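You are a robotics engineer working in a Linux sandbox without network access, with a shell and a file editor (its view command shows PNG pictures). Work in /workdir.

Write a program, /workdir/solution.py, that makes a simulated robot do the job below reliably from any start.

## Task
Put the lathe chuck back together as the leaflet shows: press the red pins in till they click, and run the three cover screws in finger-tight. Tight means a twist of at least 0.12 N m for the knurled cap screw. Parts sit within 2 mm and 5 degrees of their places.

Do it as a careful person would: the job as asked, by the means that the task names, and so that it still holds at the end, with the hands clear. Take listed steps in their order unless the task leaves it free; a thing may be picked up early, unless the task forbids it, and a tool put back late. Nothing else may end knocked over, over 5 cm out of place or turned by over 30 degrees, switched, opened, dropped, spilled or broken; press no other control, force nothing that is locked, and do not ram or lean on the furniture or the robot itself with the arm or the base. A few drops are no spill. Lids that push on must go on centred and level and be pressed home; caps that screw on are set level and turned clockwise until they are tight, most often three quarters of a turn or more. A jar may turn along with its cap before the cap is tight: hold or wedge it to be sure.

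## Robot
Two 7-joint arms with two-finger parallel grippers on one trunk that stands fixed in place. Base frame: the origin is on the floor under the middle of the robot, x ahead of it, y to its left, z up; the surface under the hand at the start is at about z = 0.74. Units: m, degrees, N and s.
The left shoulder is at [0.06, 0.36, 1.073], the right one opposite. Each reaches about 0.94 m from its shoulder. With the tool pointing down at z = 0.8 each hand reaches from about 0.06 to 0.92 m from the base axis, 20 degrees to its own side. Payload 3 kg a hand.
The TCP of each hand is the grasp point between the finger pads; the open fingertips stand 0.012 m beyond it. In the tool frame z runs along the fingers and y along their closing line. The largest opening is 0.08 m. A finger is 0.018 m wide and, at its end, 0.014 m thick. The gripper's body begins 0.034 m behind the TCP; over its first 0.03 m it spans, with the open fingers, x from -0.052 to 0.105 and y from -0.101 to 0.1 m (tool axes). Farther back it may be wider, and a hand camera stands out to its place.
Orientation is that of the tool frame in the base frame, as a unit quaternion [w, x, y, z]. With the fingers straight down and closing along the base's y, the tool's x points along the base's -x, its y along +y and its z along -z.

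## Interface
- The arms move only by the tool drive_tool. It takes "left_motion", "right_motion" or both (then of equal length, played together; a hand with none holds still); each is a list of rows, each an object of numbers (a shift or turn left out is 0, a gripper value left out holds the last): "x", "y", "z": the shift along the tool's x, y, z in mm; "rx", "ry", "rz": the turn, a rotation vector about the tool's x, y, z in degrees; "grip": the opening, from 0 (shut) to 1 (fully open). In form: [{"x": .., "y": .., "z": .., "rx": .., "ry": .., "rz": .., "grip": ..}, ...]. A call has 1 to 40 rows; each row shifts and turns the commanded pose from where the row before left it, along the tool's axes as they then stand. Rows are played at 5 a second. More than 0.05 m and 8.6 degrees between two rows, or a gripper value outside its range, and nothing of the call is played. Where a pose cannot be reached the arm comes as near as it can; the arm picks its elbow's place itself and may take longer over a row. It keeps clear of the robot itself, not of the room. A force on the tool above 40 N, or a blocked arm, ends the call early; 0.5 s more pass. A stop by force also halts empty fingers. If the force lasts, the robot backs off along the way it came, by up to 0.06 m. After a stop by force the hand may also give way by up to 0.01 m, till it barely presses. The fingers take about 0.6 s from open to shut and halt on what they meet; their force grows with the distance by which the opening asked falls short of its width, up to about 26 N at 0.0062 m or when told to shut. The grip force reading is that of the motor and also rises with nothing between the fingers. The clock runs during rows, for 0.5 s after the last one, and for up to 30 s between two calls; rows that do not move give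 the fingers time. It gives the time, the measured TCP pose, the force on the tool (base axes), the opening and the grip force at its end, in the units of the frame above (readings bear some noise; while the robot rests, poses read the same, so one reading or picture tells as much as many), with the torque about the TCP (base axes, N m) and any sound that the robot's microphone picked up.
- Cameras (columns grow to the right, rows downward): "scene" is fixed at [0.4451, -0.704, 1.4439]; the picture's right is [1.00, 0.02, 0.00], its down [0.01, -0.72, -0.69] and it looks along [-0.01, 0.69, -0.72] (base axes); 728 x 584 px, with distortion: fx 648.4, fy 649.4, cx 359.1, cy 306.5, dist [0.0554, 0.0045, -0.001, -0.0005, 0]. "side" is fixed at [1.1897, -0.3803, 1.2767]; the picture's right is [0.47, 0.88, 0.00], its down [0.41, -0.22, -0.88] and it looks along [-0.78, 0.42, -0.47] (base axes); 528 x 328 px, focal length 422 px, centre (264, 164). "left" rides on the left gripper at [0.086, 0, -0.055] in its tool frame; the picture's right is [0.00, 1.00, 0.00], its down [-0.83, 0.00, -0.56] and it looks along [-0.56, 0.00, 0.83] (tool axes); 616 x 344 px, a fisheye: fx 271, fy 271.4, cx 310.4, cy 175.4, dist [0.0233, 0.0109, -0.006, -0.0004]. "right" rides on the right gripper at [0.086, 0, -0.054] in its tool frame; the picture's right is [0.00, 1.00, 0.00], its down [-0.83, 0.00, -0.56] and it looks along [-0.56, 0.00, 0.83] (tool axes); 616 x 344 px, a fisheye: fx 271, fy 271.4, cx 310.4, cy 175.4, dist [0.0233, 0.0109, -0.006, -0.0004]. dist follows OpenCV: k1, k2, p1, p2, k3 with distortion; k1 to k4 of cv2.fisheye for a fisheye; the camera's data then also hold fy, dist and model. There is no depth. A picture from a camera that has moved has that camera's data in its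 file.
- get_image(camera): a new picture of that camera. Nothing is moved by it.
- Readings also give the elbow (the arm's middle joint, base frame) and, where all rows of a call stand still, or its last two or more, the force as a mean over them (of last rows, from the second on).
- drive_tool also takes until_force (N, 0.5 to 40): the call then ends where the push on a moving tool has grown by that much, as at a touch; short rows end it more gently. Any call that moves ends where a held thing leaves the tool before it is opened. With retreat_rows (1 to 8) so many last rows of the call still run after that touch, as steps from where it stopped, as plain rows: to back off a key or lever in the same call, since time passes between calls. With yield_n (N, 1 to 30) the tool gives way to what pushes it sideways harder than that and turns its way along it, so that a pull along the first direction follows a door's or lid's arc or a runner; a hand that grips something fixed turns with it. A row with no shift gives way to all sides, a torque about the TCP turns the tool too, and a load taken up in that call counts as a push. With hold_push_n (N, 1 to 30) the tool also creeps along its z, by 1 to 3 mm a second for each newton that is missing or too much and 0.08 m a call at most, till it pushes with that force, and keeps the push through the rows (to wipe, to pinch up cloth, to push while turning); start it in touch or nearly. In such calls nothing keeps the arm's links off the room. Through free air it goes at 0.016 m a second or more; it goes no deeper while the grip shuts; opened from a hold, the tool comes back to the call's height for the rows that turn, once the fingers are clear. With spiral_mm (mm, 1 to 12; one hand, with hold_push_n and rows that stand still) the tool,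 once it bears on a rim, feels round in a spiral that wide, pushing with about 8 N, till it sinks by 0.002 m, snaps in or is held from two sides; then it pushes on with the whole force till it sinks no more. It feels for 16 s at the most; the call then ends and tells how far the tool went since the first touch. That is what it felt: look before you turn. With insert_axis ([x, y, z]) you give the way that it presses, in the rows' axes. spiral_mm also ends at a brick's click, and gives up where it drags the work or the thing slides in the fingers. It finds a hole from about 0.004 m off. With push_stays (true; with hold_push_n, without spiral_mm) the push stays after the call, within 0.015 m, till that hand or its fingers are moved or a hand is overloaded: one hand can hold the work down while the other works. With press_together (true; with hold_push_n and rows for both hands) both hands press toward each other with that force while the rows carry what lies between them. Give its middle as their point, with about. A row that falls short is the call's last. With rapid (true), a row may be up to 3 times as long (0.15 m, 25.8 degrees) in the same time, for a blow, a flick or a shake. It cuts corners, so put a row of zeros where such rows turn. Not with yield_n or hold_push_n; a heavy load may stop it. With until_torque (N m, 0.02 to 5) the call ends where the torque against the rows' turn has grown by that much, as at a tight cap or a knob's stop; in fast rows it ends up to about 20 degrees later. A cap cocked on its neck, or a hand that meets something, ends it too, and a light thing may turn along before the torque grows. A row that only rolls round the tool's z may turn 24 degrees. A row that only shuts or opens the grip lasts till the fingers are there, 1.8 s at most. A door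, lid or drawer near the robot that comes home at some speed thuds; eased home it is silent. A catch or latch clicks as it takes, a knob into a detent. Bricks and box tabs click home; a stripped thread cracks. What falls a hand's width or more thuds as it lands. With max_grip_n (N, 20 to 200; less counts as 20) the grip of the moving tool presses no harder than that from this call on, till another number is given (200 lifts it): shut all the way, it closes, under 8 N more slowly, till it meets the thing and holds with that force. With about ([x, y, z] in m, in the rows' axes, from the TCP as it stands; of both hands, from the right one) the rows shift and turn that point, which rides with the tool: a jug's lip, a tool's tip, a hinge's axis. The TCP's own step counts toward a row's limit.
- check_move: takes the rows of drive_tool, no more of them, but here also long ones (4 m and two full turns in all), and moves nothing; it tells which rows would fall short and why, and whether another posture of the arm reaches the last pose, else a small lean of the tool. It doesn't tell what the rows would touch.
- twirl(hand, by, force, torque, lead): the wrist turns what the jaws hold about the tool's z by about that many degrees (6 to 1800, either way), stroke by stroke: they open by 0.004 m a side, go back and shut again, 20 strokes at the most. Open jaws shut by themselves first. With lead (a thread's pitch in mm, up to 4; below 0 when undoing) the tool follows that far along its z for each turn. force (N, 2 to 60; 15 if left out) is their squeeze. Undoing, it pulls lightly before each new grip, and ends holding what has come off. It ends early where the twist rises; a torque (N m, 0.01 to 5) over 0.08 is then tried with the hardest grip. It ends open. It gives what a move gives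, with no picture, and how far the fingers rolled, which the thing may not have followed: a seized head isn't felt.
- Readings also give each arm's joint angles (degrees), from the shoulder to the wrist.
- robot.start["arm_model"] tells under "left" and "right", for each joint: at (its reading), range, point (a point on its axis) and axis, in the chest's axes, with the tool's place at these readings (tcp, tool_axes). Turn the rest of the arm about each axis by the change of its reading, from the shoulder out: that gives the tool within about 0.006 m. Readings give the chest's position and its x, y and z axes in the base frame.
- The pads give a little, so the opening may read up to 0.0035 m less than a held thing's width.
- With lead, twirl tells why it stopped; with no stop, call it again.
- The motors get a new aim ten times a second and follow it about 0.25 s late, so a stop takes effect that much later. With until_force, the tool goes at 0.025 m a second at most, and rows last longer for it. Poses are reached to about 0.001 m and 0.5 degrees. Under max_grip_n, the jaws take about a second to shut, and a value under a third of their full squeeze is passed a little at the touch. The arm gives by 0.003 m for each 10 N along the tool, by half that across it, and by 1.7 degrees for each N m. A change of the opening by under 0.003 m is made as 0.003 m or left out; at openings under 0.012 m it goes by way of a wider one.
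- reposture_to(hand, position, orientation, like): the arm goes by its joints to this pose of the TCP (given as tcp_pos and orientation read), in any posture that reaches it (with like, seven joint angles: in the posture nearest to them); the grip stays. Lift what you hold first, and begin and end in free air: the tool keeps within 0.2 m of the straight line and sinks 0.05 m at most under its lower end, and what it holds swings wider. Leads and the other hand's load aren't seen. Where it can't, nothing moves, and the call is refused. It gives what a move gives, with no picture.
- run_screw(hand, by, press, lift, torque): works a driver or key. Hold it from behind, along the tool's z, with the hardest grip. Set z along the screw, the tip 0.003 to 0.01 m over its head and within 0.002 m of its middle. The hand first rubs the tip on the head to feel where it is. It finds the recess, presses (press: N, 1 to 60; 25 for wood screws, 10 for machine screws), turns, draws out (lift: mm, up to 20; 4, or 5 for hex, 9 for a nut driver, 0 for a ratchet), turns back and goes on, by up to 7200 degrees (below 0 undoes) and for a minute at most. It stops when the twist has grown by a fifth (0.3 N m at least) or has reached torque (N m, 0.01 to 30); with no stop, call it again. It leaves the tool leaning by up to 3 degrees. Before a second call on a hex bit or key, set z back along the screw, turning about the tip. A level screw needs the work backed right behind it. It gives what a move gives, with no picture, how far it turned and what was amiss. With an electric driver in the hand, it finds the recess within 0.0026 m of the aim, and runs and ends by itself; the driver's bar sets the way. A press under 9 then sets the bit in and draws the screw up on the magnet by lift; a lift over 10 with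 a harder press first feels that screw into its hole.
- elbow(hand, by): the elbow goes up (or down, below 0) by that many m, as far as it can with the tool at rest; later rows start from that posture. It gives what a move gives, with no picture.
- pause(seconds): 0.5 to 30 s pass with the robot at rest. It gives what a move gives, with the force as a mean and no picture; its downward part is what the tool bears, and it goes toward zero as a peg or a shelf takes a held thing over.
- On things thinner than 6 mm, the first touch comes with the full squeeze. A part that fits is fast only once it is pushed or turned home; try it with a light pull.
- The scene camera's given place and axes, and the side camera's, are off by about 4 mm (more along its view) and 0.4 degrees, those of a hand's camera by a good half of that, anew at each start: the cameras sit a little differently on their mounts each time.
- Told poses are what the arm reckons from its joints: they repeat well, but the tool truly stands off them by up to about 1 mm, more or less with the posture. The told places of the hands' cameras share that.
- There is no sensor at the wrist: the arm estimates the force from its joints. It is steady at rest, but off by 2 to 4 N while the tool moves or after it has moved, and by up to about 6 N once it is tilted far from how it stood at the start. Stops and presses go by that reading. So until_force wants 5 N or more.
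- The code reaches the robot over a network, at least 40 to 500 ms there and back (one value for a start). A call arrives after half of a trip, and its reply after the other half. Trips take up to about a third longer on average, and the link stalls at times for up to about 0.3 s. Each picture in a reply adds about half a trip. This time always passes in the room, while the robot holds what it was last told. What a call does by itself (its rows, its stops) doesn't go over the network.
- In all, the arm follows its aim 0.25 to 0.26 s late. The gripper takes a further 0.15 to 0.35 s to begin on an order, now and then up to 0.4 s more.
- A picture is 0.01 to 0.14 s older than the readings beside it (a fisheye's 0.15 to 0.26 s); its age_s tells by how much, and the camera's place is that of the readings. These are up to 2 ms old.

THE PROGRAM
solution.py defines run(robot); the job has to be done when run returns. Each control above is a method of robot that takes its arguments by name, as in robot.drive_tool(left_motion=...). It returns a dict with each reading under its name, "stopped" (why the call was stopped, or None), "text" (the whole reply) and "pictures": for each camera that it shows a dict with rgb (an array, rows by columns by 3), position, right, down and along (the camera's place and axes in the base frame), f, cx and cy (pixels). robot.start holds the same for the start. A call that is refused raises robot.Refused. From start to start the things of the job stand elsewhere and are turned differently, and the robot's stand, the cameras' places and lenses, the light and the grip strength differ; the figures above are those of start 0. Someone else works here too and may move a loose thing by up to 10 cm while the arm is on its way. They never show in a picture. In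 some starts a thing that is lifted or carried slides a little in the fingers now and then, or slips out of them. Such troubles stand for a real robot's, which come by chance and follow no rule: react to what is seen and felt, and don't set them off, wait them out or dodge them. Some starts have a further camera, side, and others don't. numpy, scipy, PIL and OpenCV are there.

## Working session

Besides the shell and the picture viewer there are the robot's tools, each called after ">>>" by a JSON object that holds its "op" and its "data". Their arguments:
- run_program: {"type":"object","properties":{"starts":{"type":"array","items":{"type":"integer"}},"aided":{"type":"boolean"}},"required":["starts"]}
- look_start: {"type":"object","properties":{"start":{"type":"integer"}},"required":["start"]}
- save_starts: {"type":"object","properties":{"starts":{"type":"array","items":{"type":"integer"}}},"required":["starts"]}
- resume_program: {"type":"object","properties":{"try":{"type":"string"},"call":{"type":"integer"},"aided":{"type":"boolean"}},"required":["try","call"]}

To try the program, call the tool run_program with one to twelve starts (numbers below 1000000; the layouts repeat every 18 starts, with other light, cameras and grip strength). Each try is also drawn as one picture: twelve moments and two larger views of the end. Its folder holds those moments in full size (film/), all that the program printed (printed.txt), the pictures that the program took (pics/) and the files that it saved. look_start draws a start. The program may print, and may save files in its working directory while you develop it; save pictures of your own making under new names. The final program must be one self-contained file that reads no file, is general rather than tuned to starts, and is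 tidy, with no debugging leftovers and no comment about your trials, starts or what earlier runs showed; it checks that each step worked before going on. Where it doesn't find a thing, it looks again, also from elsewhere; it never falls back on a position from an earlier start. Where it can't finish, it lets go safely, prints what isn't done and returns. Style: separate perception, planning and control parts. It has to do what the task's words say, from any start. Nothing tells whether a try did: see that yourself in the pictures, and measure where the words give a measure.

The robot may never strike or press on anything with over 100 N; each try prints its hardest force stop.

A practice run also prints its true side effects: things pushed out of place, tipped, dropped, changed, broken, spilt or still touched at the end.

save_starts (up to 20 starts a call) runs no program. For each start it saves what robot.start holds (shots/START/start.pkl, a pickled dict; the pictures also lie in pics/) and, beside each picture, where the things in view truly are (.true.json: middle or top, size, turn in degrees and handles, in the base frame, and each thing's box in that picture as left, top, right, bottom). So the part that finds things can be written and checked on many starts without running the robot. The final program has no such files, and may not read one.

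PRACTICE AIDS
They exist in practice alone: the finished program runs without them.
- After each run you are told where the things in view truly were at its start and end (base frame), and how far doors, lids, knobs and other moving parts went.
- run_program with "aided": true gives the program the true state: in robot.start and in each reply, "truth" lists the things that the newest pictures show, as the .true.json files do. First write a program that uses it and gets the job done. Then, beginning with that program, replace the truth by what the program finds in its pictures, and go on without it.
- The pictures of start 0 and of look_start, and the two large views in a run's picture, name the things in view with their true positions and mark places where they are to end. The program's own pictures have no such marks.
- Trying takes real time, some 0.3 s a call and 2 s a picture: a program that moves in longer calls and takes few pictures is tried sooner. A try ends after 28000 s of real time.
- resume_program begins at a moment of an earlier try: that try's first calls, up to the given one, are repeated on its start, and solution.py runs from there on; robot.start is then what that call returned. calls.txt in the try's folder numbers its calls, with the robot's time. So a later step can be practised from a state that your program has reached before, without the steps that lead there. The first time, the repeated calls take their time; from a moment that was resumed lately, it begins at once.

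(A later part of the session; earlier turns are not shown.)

>>> {"op": "run_program", "data": {"starts": [25206,28801,28802,28803,28805,28808,28809,28810,28811,28813,28814,28815]}}

```text
start 25206: the program ran to its end; ended at 1417 s after 746 calls; force stops 0; side effects: none; picture: runs/054_start25206/film.png
truly, at the start (base frame, m): scroll gear middle [0.678, 0.209, 0.752], turned 56.0 degrees; thrust ring middle [0.487, 0.232, 0.744], turned -150.0 degrees; back cover middle [0.663, 0.407, 0.75], turned 126.0 degrees; pinion middle [0.618, -0.155, 0.761], turned -92.0 degrees; pinion middle [0.616, -0.22, 0.761], turned -92.0 degrees; pinion middle [0.614, -0.285, 0.761], turned -92.0 degrees; retaining pin middle [0.457, 0.046, 0.746], turned -95.0 degrees; knurled cap screw middle [0.741, 0.016, 0.748], turned -176.0 degrees; retaining pin middle [0.521, -0.179, 0.746], turned 140.0 degrees; knurled cap screw middle [0.878, -0.325, 0.748], turned 141.0 degrees; retaining pin middle [0.771, -0.073, 0.746], turned -10.0 degrees; knurled cap screw middle [0.7, -0.079, 0.748], turned 57.0 degrees; parts block middle [0.66, -0.222, 0.749], turned -92.0 degrees
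truly, at the end (base frame, m): thrust ring middle [0.62, 0.05, 0.802], turned -27.0 degrees; back cover middle [0.612, 0.05, 0.817], turned -90.0 degrees; pinion middle [0.595, 0.093, 0.794], turned -150.0 degrees; pinion middle [0.595, 0.007, 0.794], turned -30.0 degrees; pinion middle [0.669, 0.05, 0.794], turned 90.0 degrees; retaining pin middle [0.59, 0.102, 0.81], turned -79.0 degrees; knurled cap screw middle [0.56, 0.05, 0.813], turned -76.0 degrees; retaining pin middle [0.68, 0.05, 0.81], turned -62.0 degrees; knurled cap screw middle [0.65, 0.102, 0.813], turned -66.0 degrees; retaining pin middle [0.59, -0.002, 0.81], turned -81.0 degrees; knurled cap screw middle [0.65, -0.002, 0.813], turned -78.0 degrees
The chuck is together: the pins are pressed home and the screws are tight.

start 28801: the program ran to its end; ended at 1327 s after 663 calls; force stops 0; side effects: none; picture: runs/054_start28801/film.png
truly, at the start (base frame, m): scroll gear middle [0.424, 0.203, 0.752], turned -180.0 degrees; thrust ring middle [0.67, 0.182, 0.744], turned -40.0 degrees; back cover middle [0.513, 0.383, 0.75], turned 122.0 degrees; pinion middle [0.557, -0.104, 0.761], turned -78.0 degrees; pinion middle [0.57, -0.168, 0.761], turned -78.0 degrees; pinion middle [0.584, -0.232, 0.761], turned -78.0 degrees; retaining pin middle [0.491, -0.222, 0.746], turned -30.0 degrees; knurled cap screw middle [0.703, 0.093, 0.748], turned 94.0 degrees; retaining pin middle [0.431, 0.07, 0.746], turned -166.0 degrees; knurled cap screw middle [0.405, -0.085, 0.748], turned 84.0 degrees; retaining pin middle [0.394, 0.013, 0.746], turned -167.0 degrees; knurled cap screw middle [0.391, -0.202, 0.748], turned -59.0 degrees; parts block middle [0.613, -0.159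, 0.749], turned -78.0 degrees; leaflet middle [0.872, 0.158, 0.873], turned -103.0 degrees
truly, at the end (base frame, m): scroll gear middle [0.57, 0.1, 0.786], turned 179.0 degrees; thrust ring middle [0.57, 0.1, 0.802], turned -72.0 degrees; back cover middle [0.575, 0.093, 0.817], turned 30.0 degrees; pinion middle [0.619, 0.1, 0.794], turned 90.0 degrees; pinion middle [0.545, 0.143, 0.794], turned -150.0 degrees; pinion middle [0.545, 0.058, 0.794], turned -30.0 degrees; retaining pin middle [0.54, 0.048, 0.81], turned -63.0 degrees; knurled cap screw middle [0.6, 0.152, 0.813], turned -46.0 degrees; retaining pin middle [0.63, 0.1, 0.81], turned 92.0 degrees; knurled cap screw middle [0.51, 0.1, 0.813], turned -61.0 degrees; retaining pin middle [0.54, 0.152, 0.81], turned -58.0 degrees; knurled cap screw middle [0.6, 0.048, 0.813], turned -69.0 degrees
The chuck is together: the pins are pressed home and the screws are tight.

start 28802: the program ran to its end; ended at 1431 s after 733 calls; force stops 1, the hardest at 40 N; side effects: none; picture: runs/054_start28802/film.png
truly, at the start (base frame, m): scroll gear middle [0.607, 0.175, 0.752], turned -33.0 degrees; thrust ring middle [0.468, 0.189, 0.744], turned -67.0 degrees; back cover middle [0.508, 0.328, 0.75], turned 92.0 degrees; pinion middle [0.542, -0.162, 0.761], turned -86.0 degrees; pinion middle [0.546, -0.227, 0.761], turned -86.0 degrees; pinion middle [0.551, -0.292, 0.761], turned -86.0 degrees; retaining pin middle [0.378, 0.043, 0.746], turned -8.0 degrees; knurled cap screw middle [0.334, 0.118, 0.748], turned 76.0 degrees; retaining pin middle [0.366, -0.103, 0.746], turned -86.0 degrees; knurled cap screw middle [0.361, -0.012, 0.748], turned -131.0 degrees; retaining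 pin middle [0.357, -0.298, 0.746], turned -129.0 degrees; knurled cap screw middle [0.421, -0.198, 0.748], turned -36.0 degrees; parts block middle [0.59, -0.224, 0.749], turned -86.0 degrees; leaflet middle [0.808, 0.155, 0.873], turned -86.0 degrees
truly, at the end (base frame, m): thrust ring middle [0.52, 0.05, 0.802], turned -36.0 degrees; back cover middle [0.525, 0.043, 0.817], turned 30.0 degrees; pinion middle [0.569, 0.05, 0.794], turned 90.0 degrees; pinion middle [0.495, 0.093, 0.794], turned -149.0 degrees; pinion middle [0.496, 0.008, 0.794], turned -30.0 degrees; retaining pin middle [0.49, 0.102, 0.81], turned -171.0 degrees; knurled cap screw middle [0.46, 0.05, 0.813], turned -65.0 degrees; retaining pin middle [0.58, 0.05, 0.81], turned 92.0 degrees; knurled cap screw middle [0.55, 0.102, 0.813], turned -61.0 degrees; retaining pin middle [0.49, -0.002, 0.81], turned 112.0 degrees; knurled cap screw middle [0.55, -0.002, 0.813], turned -63.0 degrees; parts block middle [0.59, -0.224, 0.749], turned -86.0 degrees
Setback with the thrust ring: it has been moved.
Setback with the red pin: the red pin slipped out of the fingers.
Setback with the cover: it does not lie in its place.
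The chuck is together: the pins are pressed home and the screws are tight.

start 28803: the program ran to its end; ended at 1552 s after 814 calls; force stops 1, the hardest at 40 N; side effects: none; picture: runs/054_start28803/film.png
truly, at the start (base frame, m): scroll gear middle [0.558, 0.192, 0.752], turned 62.0 degrees; thrust ring middle [0.303, 0.059, 0.744], turned -169.0 degrees; back cover middle [0.433, 0.389, 0.75], turned -172.0 degrees; pinion middle [0.45, -0.155, 0.761], turned -90.0 degrees; pinion middle [0.45, -0.22, 0.761], turned -90.0 degrees; pinion middle [0.45, -0.285, 0.761], turned -90.0 degrees; retaining pin middle [0.343, -0.259, 0.746], turned -94.0 degrees; knurled cap screw middle [0.467, -0.366, 0.748], turned -84.0 degrees; retaining pin middle [0.587, -0.07, 0.746], turned 143.0 degrees; knurled cap screw middle [0.326, -0.085, 0.748], turned -101.0 degrees; retaining pin middle [0.312, -0.15, 0.746], turned -56.0 degrees; knurled cap screw middle [0.62, 0.03, 0.748], turned -130.0 degrees; parts block middle [0.494, -0.22, 0.749], turned -90.0 degrees; leaflet middle [0.767, 0.131, 0.873], turned -92.0 degrees
truly, at the end (base frame, m): scroll gear middle [0.47, 0.05, 0.786], turned -118.0 degrees; thrust ring middle [0.47, 0.05, 0.802], turned -18.0 degrees; back cover middle [0.474, 0.043, 0.817], turned 30.0 degrees; pinion middle [0.519, 0.05, 0.794], turned 90.0 degrees; pinion middle [0.445, 0.093, 0.794], turned -150.0 degrees; pinion middle [0.445, 0.008, 0.794], turned -30.0 degrees; retaining pin middle [0.44, -0.002, 0.81], turned -65.0 degrees; knurled cap screw middle [0.5, -0.002, 0.813], turned -64.0 degrees; retaining pin middle [0.53, 0.05, 0.81], turned 129.0 degrees; knurled cap screw middle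 [0.5, 0.102, 0.813], turned -61.0 degrees; retaining pin middle [0.44, 0.102, 0.81], turned 156.0 degrees; knurled cap screw middle [0.41, 0.05, 0.813], turned -177.0 degrees; parts block middle [0.494, -0.22, 0.749], turned -90.0 degrees
truly, parts that move: spray bottle trigger turns from 0 (shut) to 20 (open) degrees: -0 at the start, -0 to -0 on the way, -0 at the end
Setback with the red pin: the red pin slipped out of the fingers.
Setback with the red pin: the red pin slipped out of the fingers.
Setback with the screw: the screw slipped out of the fingers.
The chuck is together: the pins are pressed home and the screws are tight.

start 28805: the program ran to its end; ended at 1882 s after 910 calls; force stops 0; side effects: none; picture: runs/054_start28805/film.png
truly, at the start (base frame, m): scroll gear middle [0.325, 0.02, 0.752], turned -155.0 degrees; thrust ring middle [0.442, 0.186, 0.744], turned -177.0 degrees; back cover middle [0.476, 0.33, 0.75], turned -179.0 degrees; pinion middle [0.427, -0.3, 0.761], turned -85.0 degrees; pinion middle [0.432, -0.365, 0.761], turned -85.0 degrees; pinion middle [0.438, -0.429, 0.761], turned -85.0 degrees; retaining pin middle [0.551, -0.171, 0.746], turned -47.0 degrees; knurled cap screw middle [0.313, -0.33, 0.748], turned -13.0 degrees; retaining pin middle [0.307, -0.119, 0.746], turned -26.0 degrees; knurled cap screw middle [0.589, -0.398, 0.747], turned 28.0 degrees; retaining pin middle [0.353, -0.13, 0.746], turned 165.0 degrees; knurled cap screw middle [0.675, -0.242, 0.748], turned 79.0 degrees; leaflet middle [0.707, 0.027, 0.873], turned -82.0 degrees; parts block middle [0.476, -0.361, 0.749], turned -85.0 degrees
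truly, at the end (base frame, m): scroll gear middle [0.47, -0.05, 0.786], turned -157.0 degrees; thrust ring middle [0.47, -0.05, 0.802], turned -55.0 degrees; back cover middle [0.474, -0.057, 0.817], turned 31.0 degrees; pinion middle [0.519, -0.05, 0.794], turned 90.0 degrees; pinion middle [0.446, -0.092, 0.794], turned -30.0 degrees; pinion middle [0.446, -0.007, 0.794], turned -150.0 degrees; retaining pin middle [0.44, 0.002, 0.81], turned -112.0 degrees; knurled cap screw middle [0.5, 0.002, 0.813], turned -82.0 degrees; retaining pin middle [0.44, -0.102, 0.81], turned -92.0 degrees; knurled cap screw middle [0.41, -0.05, 0.813], turned -12.0 degrees; retaining pin middle [0.53, -0.05, 0.81], turned 113.0 degrees; knurled cap screw middle [0.5, -0.102, 0.813], turned -83.0 degrees; parts block middle [0.476, -0.361, 0.749], turned -85.0 degrees
Setback with the pinion: the pinion slipped out of the fingers.
Setback with the screw: the left hand has no room to take it as it is held.
Setback with the screw: the screw slipped out of the fingers.
Setback with the screw: the screw slipped out of the fingers.
The chuck is together: the pins are pressed home and the screws are tight.

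start 28808: the program ran to its end; ended at 1477 s after 658 calls; force stops 0; side effects: none; picture: runs/054_start28808/film.png
truly, at the start (base frame, m): scroll gear middle [0.487, 0.28, 0.752], turned 111.0 degrees; thrust ring middle [0.293, 0.288, 0.744], turned -18.0 degrees; back cover middle [0.396, 0.47, 0.75], turned -69.0 degrees; pinion middle [0.42, -0.122, 0.761], turned -90.0 degrees; pinion middle [0.421, -0.187, 0.761], turned -90.0 degrees; pinion middle [0.421, -0.252, 0.761], turned -90.0 degrees; retaining pin middle [0.327, 0.023, 0.746], turned -71.0 degrees; knurled cap screw middle [0.593, -0.115, 0.748], turned -149.0 degrees; retaining pin middle [0.584, -0.071, 0.746], turned 150.0 degrees; knurled cap screw middle [0.47, -0.033, 0.748], turned -127.0 degrees; retaining pin middle [0.333, 0.116, 0.746], turned -140.0 degrees; knurled cap screw middle [0.618, -0.194, 0.748], turned 91.0 degrees; leaflet middle [0.767, 0.171, 0.873], turned -89.0 degrees; parts block middle [0.464, -0.187, 0.749], turned -90.0 degrees
truly, at the end (base frame, m): scroll gear middle [0.47, 0.1, 0.786], turned 23.0 degrees; thrust ring middle [0.47, 0.1, 0.802], turned -20.0 degrees; back cover middle [0.462, 0.1, 0.817], turned -90.0 degrees; pinion middle [0.519, 0.1, 0.794], turned 90.0 degrees; pinion middle [0.445, 0.143, 0.794], turned -150.0 degrees; pinion middle [0.446, 0.058, 0.794], turned -30.0 degrees; retaining pin middle [0.44, 0.152, 0.81], turned 170.0 degrees; knurled cap screw middle [0.41, 0.1, 0.813], turned -62.0 degrees; retaining pin middle [0.44, 0.048, 0.81], turned -122.0 degrees; knurled cap screw middle [0.5, 0.152, 0.813], turned -54.0 degrees; retaining pin middle [0.53, 0.1, 0.81], turned 87.0 degrees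; knurled cap screw middle [0.5, 0.048, 0.813], turned -60.0 degrees; parts block middle [0.464, -0.187, 0.749], turned -90.0 degrees
The chuck is together: the pins are pressed home and the screws are tight.

start 28809: the program ran to its end; ended at 1706 s after 806 calls; force stops 0; side effects: none; picture: runs/054_start28809/film.png
truly, at the start (base frame, m): scroll gear middle [0.505, 0.285, 0.752], turned 5.0 degrees; thrust ring middle [0.371, 0.107, 0.744], turned -154.0 degrees; back cover middle [0.513, 0.478, 0.75], turned -128.0 degrees; pinion middle [0.436, -0.087, 0.761], turned -102.0 degrees; pinion middle [0.422, -0.151, 0.761], turned -102.0 degrees; pinion middle [0.409, -0.214, 0.761], turned -102.0 degrees; retaining pin middle [0.639, 0.129, 0.746], turned -59.0 degrees; knurled cap screw middle [0.741, -0.158, 0.748], turned -25.0 degrees; retaining pin middle [0.398, 0.037, 0.746], turned -154.0 degrees; knurled cap screw middle [0.397, -0.032, 0.751], turned 134.0 degrees; retaining pin middle [0.798, -0.153, 0.746], turned 82.0 degrees; knurled cap screw middle [0.476, -0.051, 0.752], turned 0.0 degrees; parts block middle [0.465, -0.16, 0.749], turned -102.0 degrees; leaflet middle [0.786, 0.207, 0.873], turned -90.0 degrees
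truly, at the end (base frame, m): scroll gear middle [0.52, 0.1, 0.786], turned 93.0 degrees; thrust ring middle [0.52, 0.1, 0.802], turned 144.0 degrees; back cover middle [0.512, 0.1, 0.817], turned -90.0 degrees; pinion middle [0.569, 0.1, 0.794], turned 90.0 degrees; pinion middle [0.495, 0.143, 0.794], turned -150.0 degrees; pinion middle [0.495, 0.058, 0.794], turned -30.0 degrees; retaining pin middle [0.58, 0.1, 0.81], turned -51.0 degrees; knurled cap screw middle [0.55, 0.048, 0.813], turned -65.0 degrees; retaining pin middle [0.49, 0.152, 0.81], turned -166.0 degrees; knurled cap screw middle [0.46, 0.1, 0.813], turned -172.0 degrees; retaining pin middle [0.49, 0.048, 0.81], turned -87.0 degrees; knurled cap screw middle [0.55, 0.152, 0.813], turned 1.0 degrees; parts block middle [0.465, -0.16, 0.749], turned -102.0 degrees
truly, parts that move: spray bottle trigger turns from 0 (shut) to 20 (open) degrees: -0 at the start, -0 to -0 on the way, -0 at the end
Setback with the red pin: the red pin slipped out of the fingers.
Setback with the red pin: the red pin slipped out of the fingers.
The chuck is together: the pins are pressed home and the screws are tight.

start 28810: the program ran to its end; ended at 1456 s after 739 calls; force stops 0; side effects: none; picture: runs/054_start28810/film.png
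truly, at the start (base frame, m): scroll gear middle [0.387, 0.12, 0.752], turned -92.0 degrees; thrust ring middle [0.421, 0.297, 0.744], turned -72.0 degrees; back cover middle [0.583, 0.177, 0.75], turned 48.0 degrees; pinion middle [0.5, -0.205, 0.761], turned -90.0 degrees; pinion middle [0.5, -0.27, 0.761], turned -90.0 degrees; pinion middle [0.5, -0.335, 0.761], turned -90.0 degrees; retaining pin middle [0.81, -0.276, 0.746], turned 101.0 degrees; knurled cap screw middle [0.527, -0.422, 0.748], turned 36.0 degrees; retaining pin middle [0.375, 0.029, 0.746], turned -119.0 degrees; knurled cap screw middle [0.47, -0.127, 0.748], turned -122.0 degrees; retaining pin middle [0.415, -0.276, 0.746], turned -154.0 degrees; knurled cap screw middle [0.64, -0.107, 0.748], turned 59.0 degrees; parts block middle [0.544, -0.27, 0.749], turned -90.0 degrees; leaflet middle [0.818, -0.011, 0.873], turned -81.0 degrees
truly, at the end (base frame, m): scroll gear middle [0.52, 0.0, 0.786], turned -144.0 degrees; thrust ring middle [0.52, 0.0, 0.802], turned -100.0 degrees; back cover middle [0.524, -0.007, 0.817], turned 30.0 degrees; pinion middle [0.495, 0.043, 0.794], turned -150.0 degrees; pinion middle [0.495, -0.042, 0.794], turned -30.0 degrees; pinion middle [0.569, 0.0, 0.794], turned 90.0 degrees; retaining pin middle [0.58, 0.0, 0.81], turned 113.0 degrees; knurled cap screw middle [0.55, 0.052, 0.813], turned -47.0 degrees; retaining pin middle [0.49, 0.052, 0.81], turned 130.0 degrees; knurled cap screw middle [0.46, 0.0, 0.813], turned -71.0 degrees; retaining pin middle [0.49, -0.052, 0.81], turned -91.0 degrees; knurled cap screw middle [0.55, -0.052, 0.813], turned -88.0 degrees; parts block middle [0.544, -0.27, 0.749], turned -90.0 degrees
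The chuck is together: the pins are pressed home and the screws are tight.

start 28811: the program ran to its end; ended at 1636 s after 703 calls; force stops 1, the hardest at 40 N; side effects: none; picture: runs/054_start28811/film.png
truly, at the start (base frame, m): scroll gear middle [0.439, 0.219, 0.752], turned 175.0 degrees; thrust ring middle [0.611, 0.138, 0.744], turned 11.0 degrees; back cover middle [0.546, 0.434, 0.75], turned 170.0 degrees; pinion middle [0.446, -0.172, 0.761], turned -90.0 degrees; pinion middle [0.446, -0.237, 0.761], turned -90.0 degrees; pinion middle [0.445, -0.302, 0.761], turned -90.0 degrees; retaining pin middle [0.64, -0.131, 0.746], turned -104.0 degrees; knurled cap screw middle [0.37, -0.067, 0.748], turned 21.0 degrees; retaining pin middle [0.474, -0.343, 0.756], turned -129.0 degrees; knurled cap screw middle [0.681, -0.199, 0.748], turned -174.0 degrees; retaining pin middle [0.339, -0.18, 0.746], turned 157.0 degrees; knurled cap screw middle [0.504, -0.421, 0.748], turned -177.0 degrees; leaflet middle [0.782, 0.117, 0.873], turned -97.0 degrees; parts block middle [0.489, -0.237, 0.749], turned -90.0 degrees; spray bottle middle [1.03, 0.05, 0.985], turned -180.0 degrees
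truly, at the end (base frame, m): scroll gear middle [0.47, 0.05, 0.786], turned 142.0 degrees; thrust ring middle [0.47, 0.05, 0.802], turned 160.0 degrees; back cover middle [0.475, 0.043, 0.817], turned 30.0 degrees; pinion middle [0.519, 0.05, 0.794], turned 90.0 degrees; pinion middle [0.445, 0.093, 0.794], turned -150.0 degrees; pinion middle [0.445, 0.008, 0.794], turned -30.0 degrees; retaining pin middle [0.53, 0.05, 0.81], turned -118.0 degrees; knurled cap screw middle [0.5, 0.102, 0.813], turned -74.0 degrees; retaining pin middle [0.44, -0.002, 0.81], turned -96.0 degrees; knurled cap screw middle [0.41, 0.05, 0.813], turned -66.0 degrees; retaining pin middle [0.44, 0.102, 0.81], turned -179.0 degrees; knurled cap screw middle [0.5, -0.002, 0.813], turned -72.0 degrees; parts block middle [0.489, -0.237, 0.749], turned -90.0 degrees
Setback with the screw: it is not where it was seen.
The chuck is together: the pins are pressed home and the screws are tight.

start 28813: the program ran to its end; ended at 1485 s after 768 calls; force stops 0; side effects: none; picture: runs/054_start28813/film.png
truly, at the start (base frame, m): scroll gear middle [0.664, 0.167, 0.752], turned -47.0 degrees; thrust ring middle [0.408, -0.017, 0.744], turned 104.0 degrees; back cover middle [0.573, 0.445, 0.75], turned -163.0 degrees; pinion middle [0.441, -0.168, 0.761], turned -71.0 degrees; pinion middle [0.462, -0.229, 0.761], turned -71.0 degrees; pinion middle [0.483, -0.291, 0.761], turned -71.0 degrees; retaining pin middle [0.525, 0.144, 0.746], turned 118.0 degrees; knurled cap screw middle [0.424, 0.064, 0.748], turned 119.0 degrees; retaining pin middle [0.525, -0.384, 0.746], turned -4.0 degrees; knurled cap screw middle [0.713, -0.02, 0.748], turned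 -80.0 degrees; retaining pin middle [0.503, -0.055, 0.746], turned -100.0 degrees; knurled cap screw middle [0.764, -0.233, 0.748], turned -37.0 degrees; parts block middle [0.503, -0.215, 0.749], turned -71.0 degrees; leaflet middle [0.874, 0.053, 0.873], turned -88.0 degrees
truly, at the end (base frame, m): thrust ring middle [0.57, 0.05, 0.802], turned 42.0 degrees; back cover middle [0.574, 0.042, 0.817], turned 31.0 degrees; pinion middle [0.619, 0.05, 0.794], turned 90.0 degrees; pinion middle [0.545, 0.093, 0.794], turned -150.0 degrees; pinion middle [0.545, 0.008, 0.794], turned -30.0 degrees; retaining pin middle [0.63, 0.05, 0.81], turned -51.0 degrees; knurled cap screw middle [0.6, 0.102, 0.813], turned -60.0 degrees; retaining pin middle [0.54, -0.002, 0.81], turned 67.0 degrees; knurled cap screw middle [0.51, 0.05, 0.813], turned -75.0 degrees; retaining pin middle [0.54, 0.102, 0.81], turned -57.0 degrees; knurled cap screw middle [0.6, -0.002, 0.813], turned -48.0 degrees; parts block middle [0.503, -0.215, 0.749], turned -71.0 degrees
Setback with the red pin: it is not where it was seen.
The chuck is together: the pins are pressed home and the screws are tight.

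start 28814: the program ran to its end; ended at 1426 s after 780 calls; force stops 0; side effects: none; picture: runs/054_start28814/film.png
truly, at the start (base frame, m): scroll gear middle [0.642, 0.319, 0.752], turned 87.0 degrees; thrust ring middle [0.413, 0.273, 0.744], turned 6.0 degrees; back cover middle [0.62, 0.464, 0.75], turned -74.0 degrees; pinion middle [0.523, -0.11, 0.761], turned -83.0 degrees; pinion middle [0.531, -0.174, 0.761], turned -83.0 degrees; pinion middle [0.538, -0.239, 0.761], turned -83.0 degrees; retaining pin middle [0.588, 0.017, 0.746], turned -166.0 degrees; knurled cap screw middle [0.76, -0.039, 0.748], turned 141.0 degrees; retaining pin middle [0.463, 0.049, 0.746], turned 54.0 degrees; knurled cap screw middle [0.441, 0.101, 0.748], turned -127.0 degrees; retaining pin middle [0.812, -0.187, 0.746], turned 74.0 degrees; knurled cap screw middle [0.708, 0.041, 0.748], turned -8.0 degrees; parts block middle [0.574, -0.169, 0.749], turned -83.0 degrees; leaflet middle [0.864, 0.221, 0.873], turned -95.0 degrees
truly, at the end (base frame, m): scroll gear middle [0.57, 0.15, 0.786], turned 25.0 degrees; thrust ring middle [0.57, 0.15, 0.802], turned -110.0 degrees; back cover middle [0.562, 0.15, 0.817], turned -90.0 degrees; pinion middle [0.619, 0.15, 0.794], turned 91.0 degrees; pinion middle [0.545, 0.193, 0.794], turned -150.0 degrees; pinion middle [0.546, 0.108, 0.794], turned -30.0 degrees; retaining pin middle [0.63, 0.15, 0.81], turned 69.0 degrees; knurled cap screw middle [0.6, 0.098, 0.813], turned -62.0 degrees; retaining pin middle [0.54, 0.202, 0.81], turned 99.0 degrees; knurled cap screw middle [0.6, 0.202, 0.813], turned -37.0 degrees; retaining pin middle [0.54, 0.098, 0.81], turned -69.0 degrees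; knurled cap screw middle [0.51, 0.15, 0.813], turned -34.0 degrees
The chuck is together: the pins are pressed home and the screws are tight.

start 28815: the program ran to its end; ended at 2004 s after 907 calls; force stops 1, the hardest at 40 N; side effects: none; picture: runs/054_start28815/film.png
truly, at the start (base frame, m): scroll gear middle [0.614, 0.106, 0.752], turned -73.0 degrees; thrust ring middle [0.397, 0.121, 0.744], turned -142.0 degrees; back cover middle [0.544, 0.352, 0.75], turned -150.0 degrees; pinion middle [0.507, -0.288, 0.761], turned -77.0 degrees; pinion middle [0.521, -0.351, 0.761], turned -77.0 degrees; pinion middle [0.536, -0.414, 0.761], turned -77.0 degrees; retaining pin middle [0.42, -0.131, 0.746], turned -148.0 degrees; knurled cap screw middle [0.42, 0.035, 0.748], turned 133.0 degrees; retaining pin middle [0.624, -0.216, 0.746], turned 46.0 degrees; knurled cap screw middle [0.707, -0.092, 0.748], turned -90.0 degrees; retaining pin middle [0.724, -0.36, 0.746], turned -8.0 degrees; knurled cap screw middle [0.532, -0.185, 0.748], turned -129.0 degrees; parts block middle [0.564, -0.341, 0.749], turned -77.0 degrees; leaflet middle [0.876, -0.095, 0.873], turned -97.0 degrees
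truly, at the end (base frame, m): scroll gear middle [0.57, -0.05, 0.786], turned -72.0 degrees; thrust ring middle [0.57, -0.05, 0.802], turned 38.0 degrees; back cover middle [0.562, -0.05, 0.817], turned -91.0 degrees; pinion middle [0.619, -0.05, 0.794], turned 90.0 degrees; pinion middle [0.545, -0.007, 0.794], turned -150.0 degrees; pinion middle [0.546, -0.092, 0.794], turned -30.0 degrees; retaining pin middle [0.63, -0.05, 0.81], turned 147.0 degrees; knurled cap screw middle [0.6, -0.102, 0.813], turned -89.0 degrees; retaining pin middle [0.54, 0.002, 0.81], turned -174.0 degrees; knurled cap screw middle [0.51, -0.05, 0.813], turned -88.0 degrees; retaining pin middle [0.54, -0.102, 0.81], turned 67.0 degrees; knurled cap screw middle [0.6, 0.002, 0.813], turned -63.0 degrees; parts block middle [0.564, -0.341, 0.749], turned -77.0 degrees
Setback with the red pin: the red pin slipped out of the fingers.
Setback with the red pin: the red pin slipped out of the fingers.
Setback with the red pin: the red pin slipped out of the fingers.
Setback with the red pin: it has been moved.
Setback with the red pin: the red pin slipped out of the fingers.
The chuck is together: the pins are pressed home and the screws are tight.
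```

```bash
cd /workdir && cmp solution.py dev/solution_final7.py && echo same && wc -l solution.py && awk 'length>120' solution.py | wc -l; grep -nE "open\(|pickle|truth|\.true|imread|imwrite|savez|np\.save|np\.load|time\.sleep|TODO|debug" solution.py; grep -nE "^(import|from) " solution.py; grep -niE "trial|earlier run|start [0-9]|starts" solution.py; grep -n "print(" solution.py; ls runs/054_start28815 runs/054_start28815/film; sed -n 1,30p solution.py
```

```text
same
2224 solution.py
0
6:import copy
7:from collections import Counter, namedtuple
8:from contextlib import suppress
9:from itertools import product
11:import cv2
12:import numpy as np
13:from scipy.spatial import cKDTree
14:from scipy.spatial.transform import Rotation
871:def best_shifted(shape, views, trials):
874:    for pose, shifts in trials:
882:    def trial(yaw, lean):
890:    return best_shifted(shape, views, (trial(*lean) for lean in leans))
1561:        return any(line.startswith("heard") and sound in line for line in self.reply["text"].splitlines())
1795:                print("Not done: the %s at %d degrees round the chuck." % (seat.shape.name, seat.angle))
1797:            print("The chuck is together: the pins are pressed home and the screws are tight.")
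1810:                print("Setback with the %s: %s." % (seat.shape.name, setback))
1834:                    print("Setback while clearing the hands: %s." % setback)
runs/054_start28815:
calls.txt
film
film.png
pics
printed.txt
solution.py

runs/054_start28815/film:
00_0s.png
01_64s.png
02_118s.png
03_196s.png
04_314s.png
05_489s.png
06_676s.png
07_891s.png
08_1103s.png
09_1368s.png
10_1684s.png
11_2004s.png
"""Reassembles the lathe chuck: scroll gear, thrust ring, three pinions, three pins, cover, three screws.

Lengths are in mm and angles in degrees; poses are 4x4 matrices, and most helpers also take stacks of them.
The parts of this file: geometry, the known shapes, perception, planning, control, and the job itself.
"""
import copy
from collections import Counter, namedtuple
from contextlib import suppress
from itertools import product

import cv2
import numpy as np
from scipy.spatial import cKDTree
from scipy.spatial.transform import Rotation

# ======================================================================================================
# Geometry
# ======================================================================================================

X, Y, Z = np.eye(3)


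def unit(v):
    return v / (np.linalg.norm(v, axis=-1, keepdims=True) + 1e-12)


def vector(x=0.0, y=0.0, z=0.0):
    return np.stack(np.broadcast_arrays(x, y, z), -1).astype(float)
```

View /workdir/runs/054_start28815/film.png

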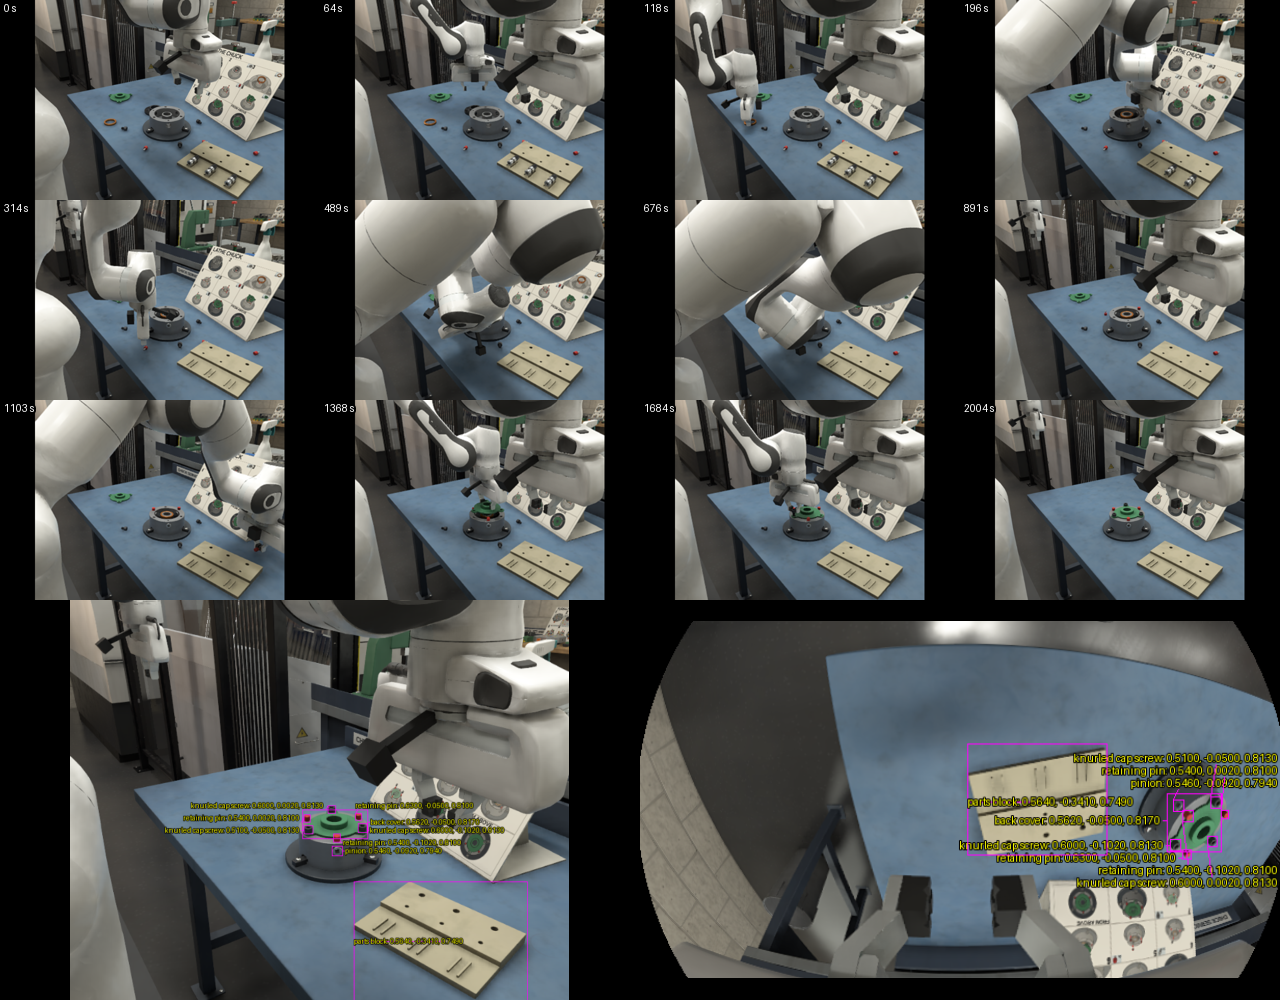

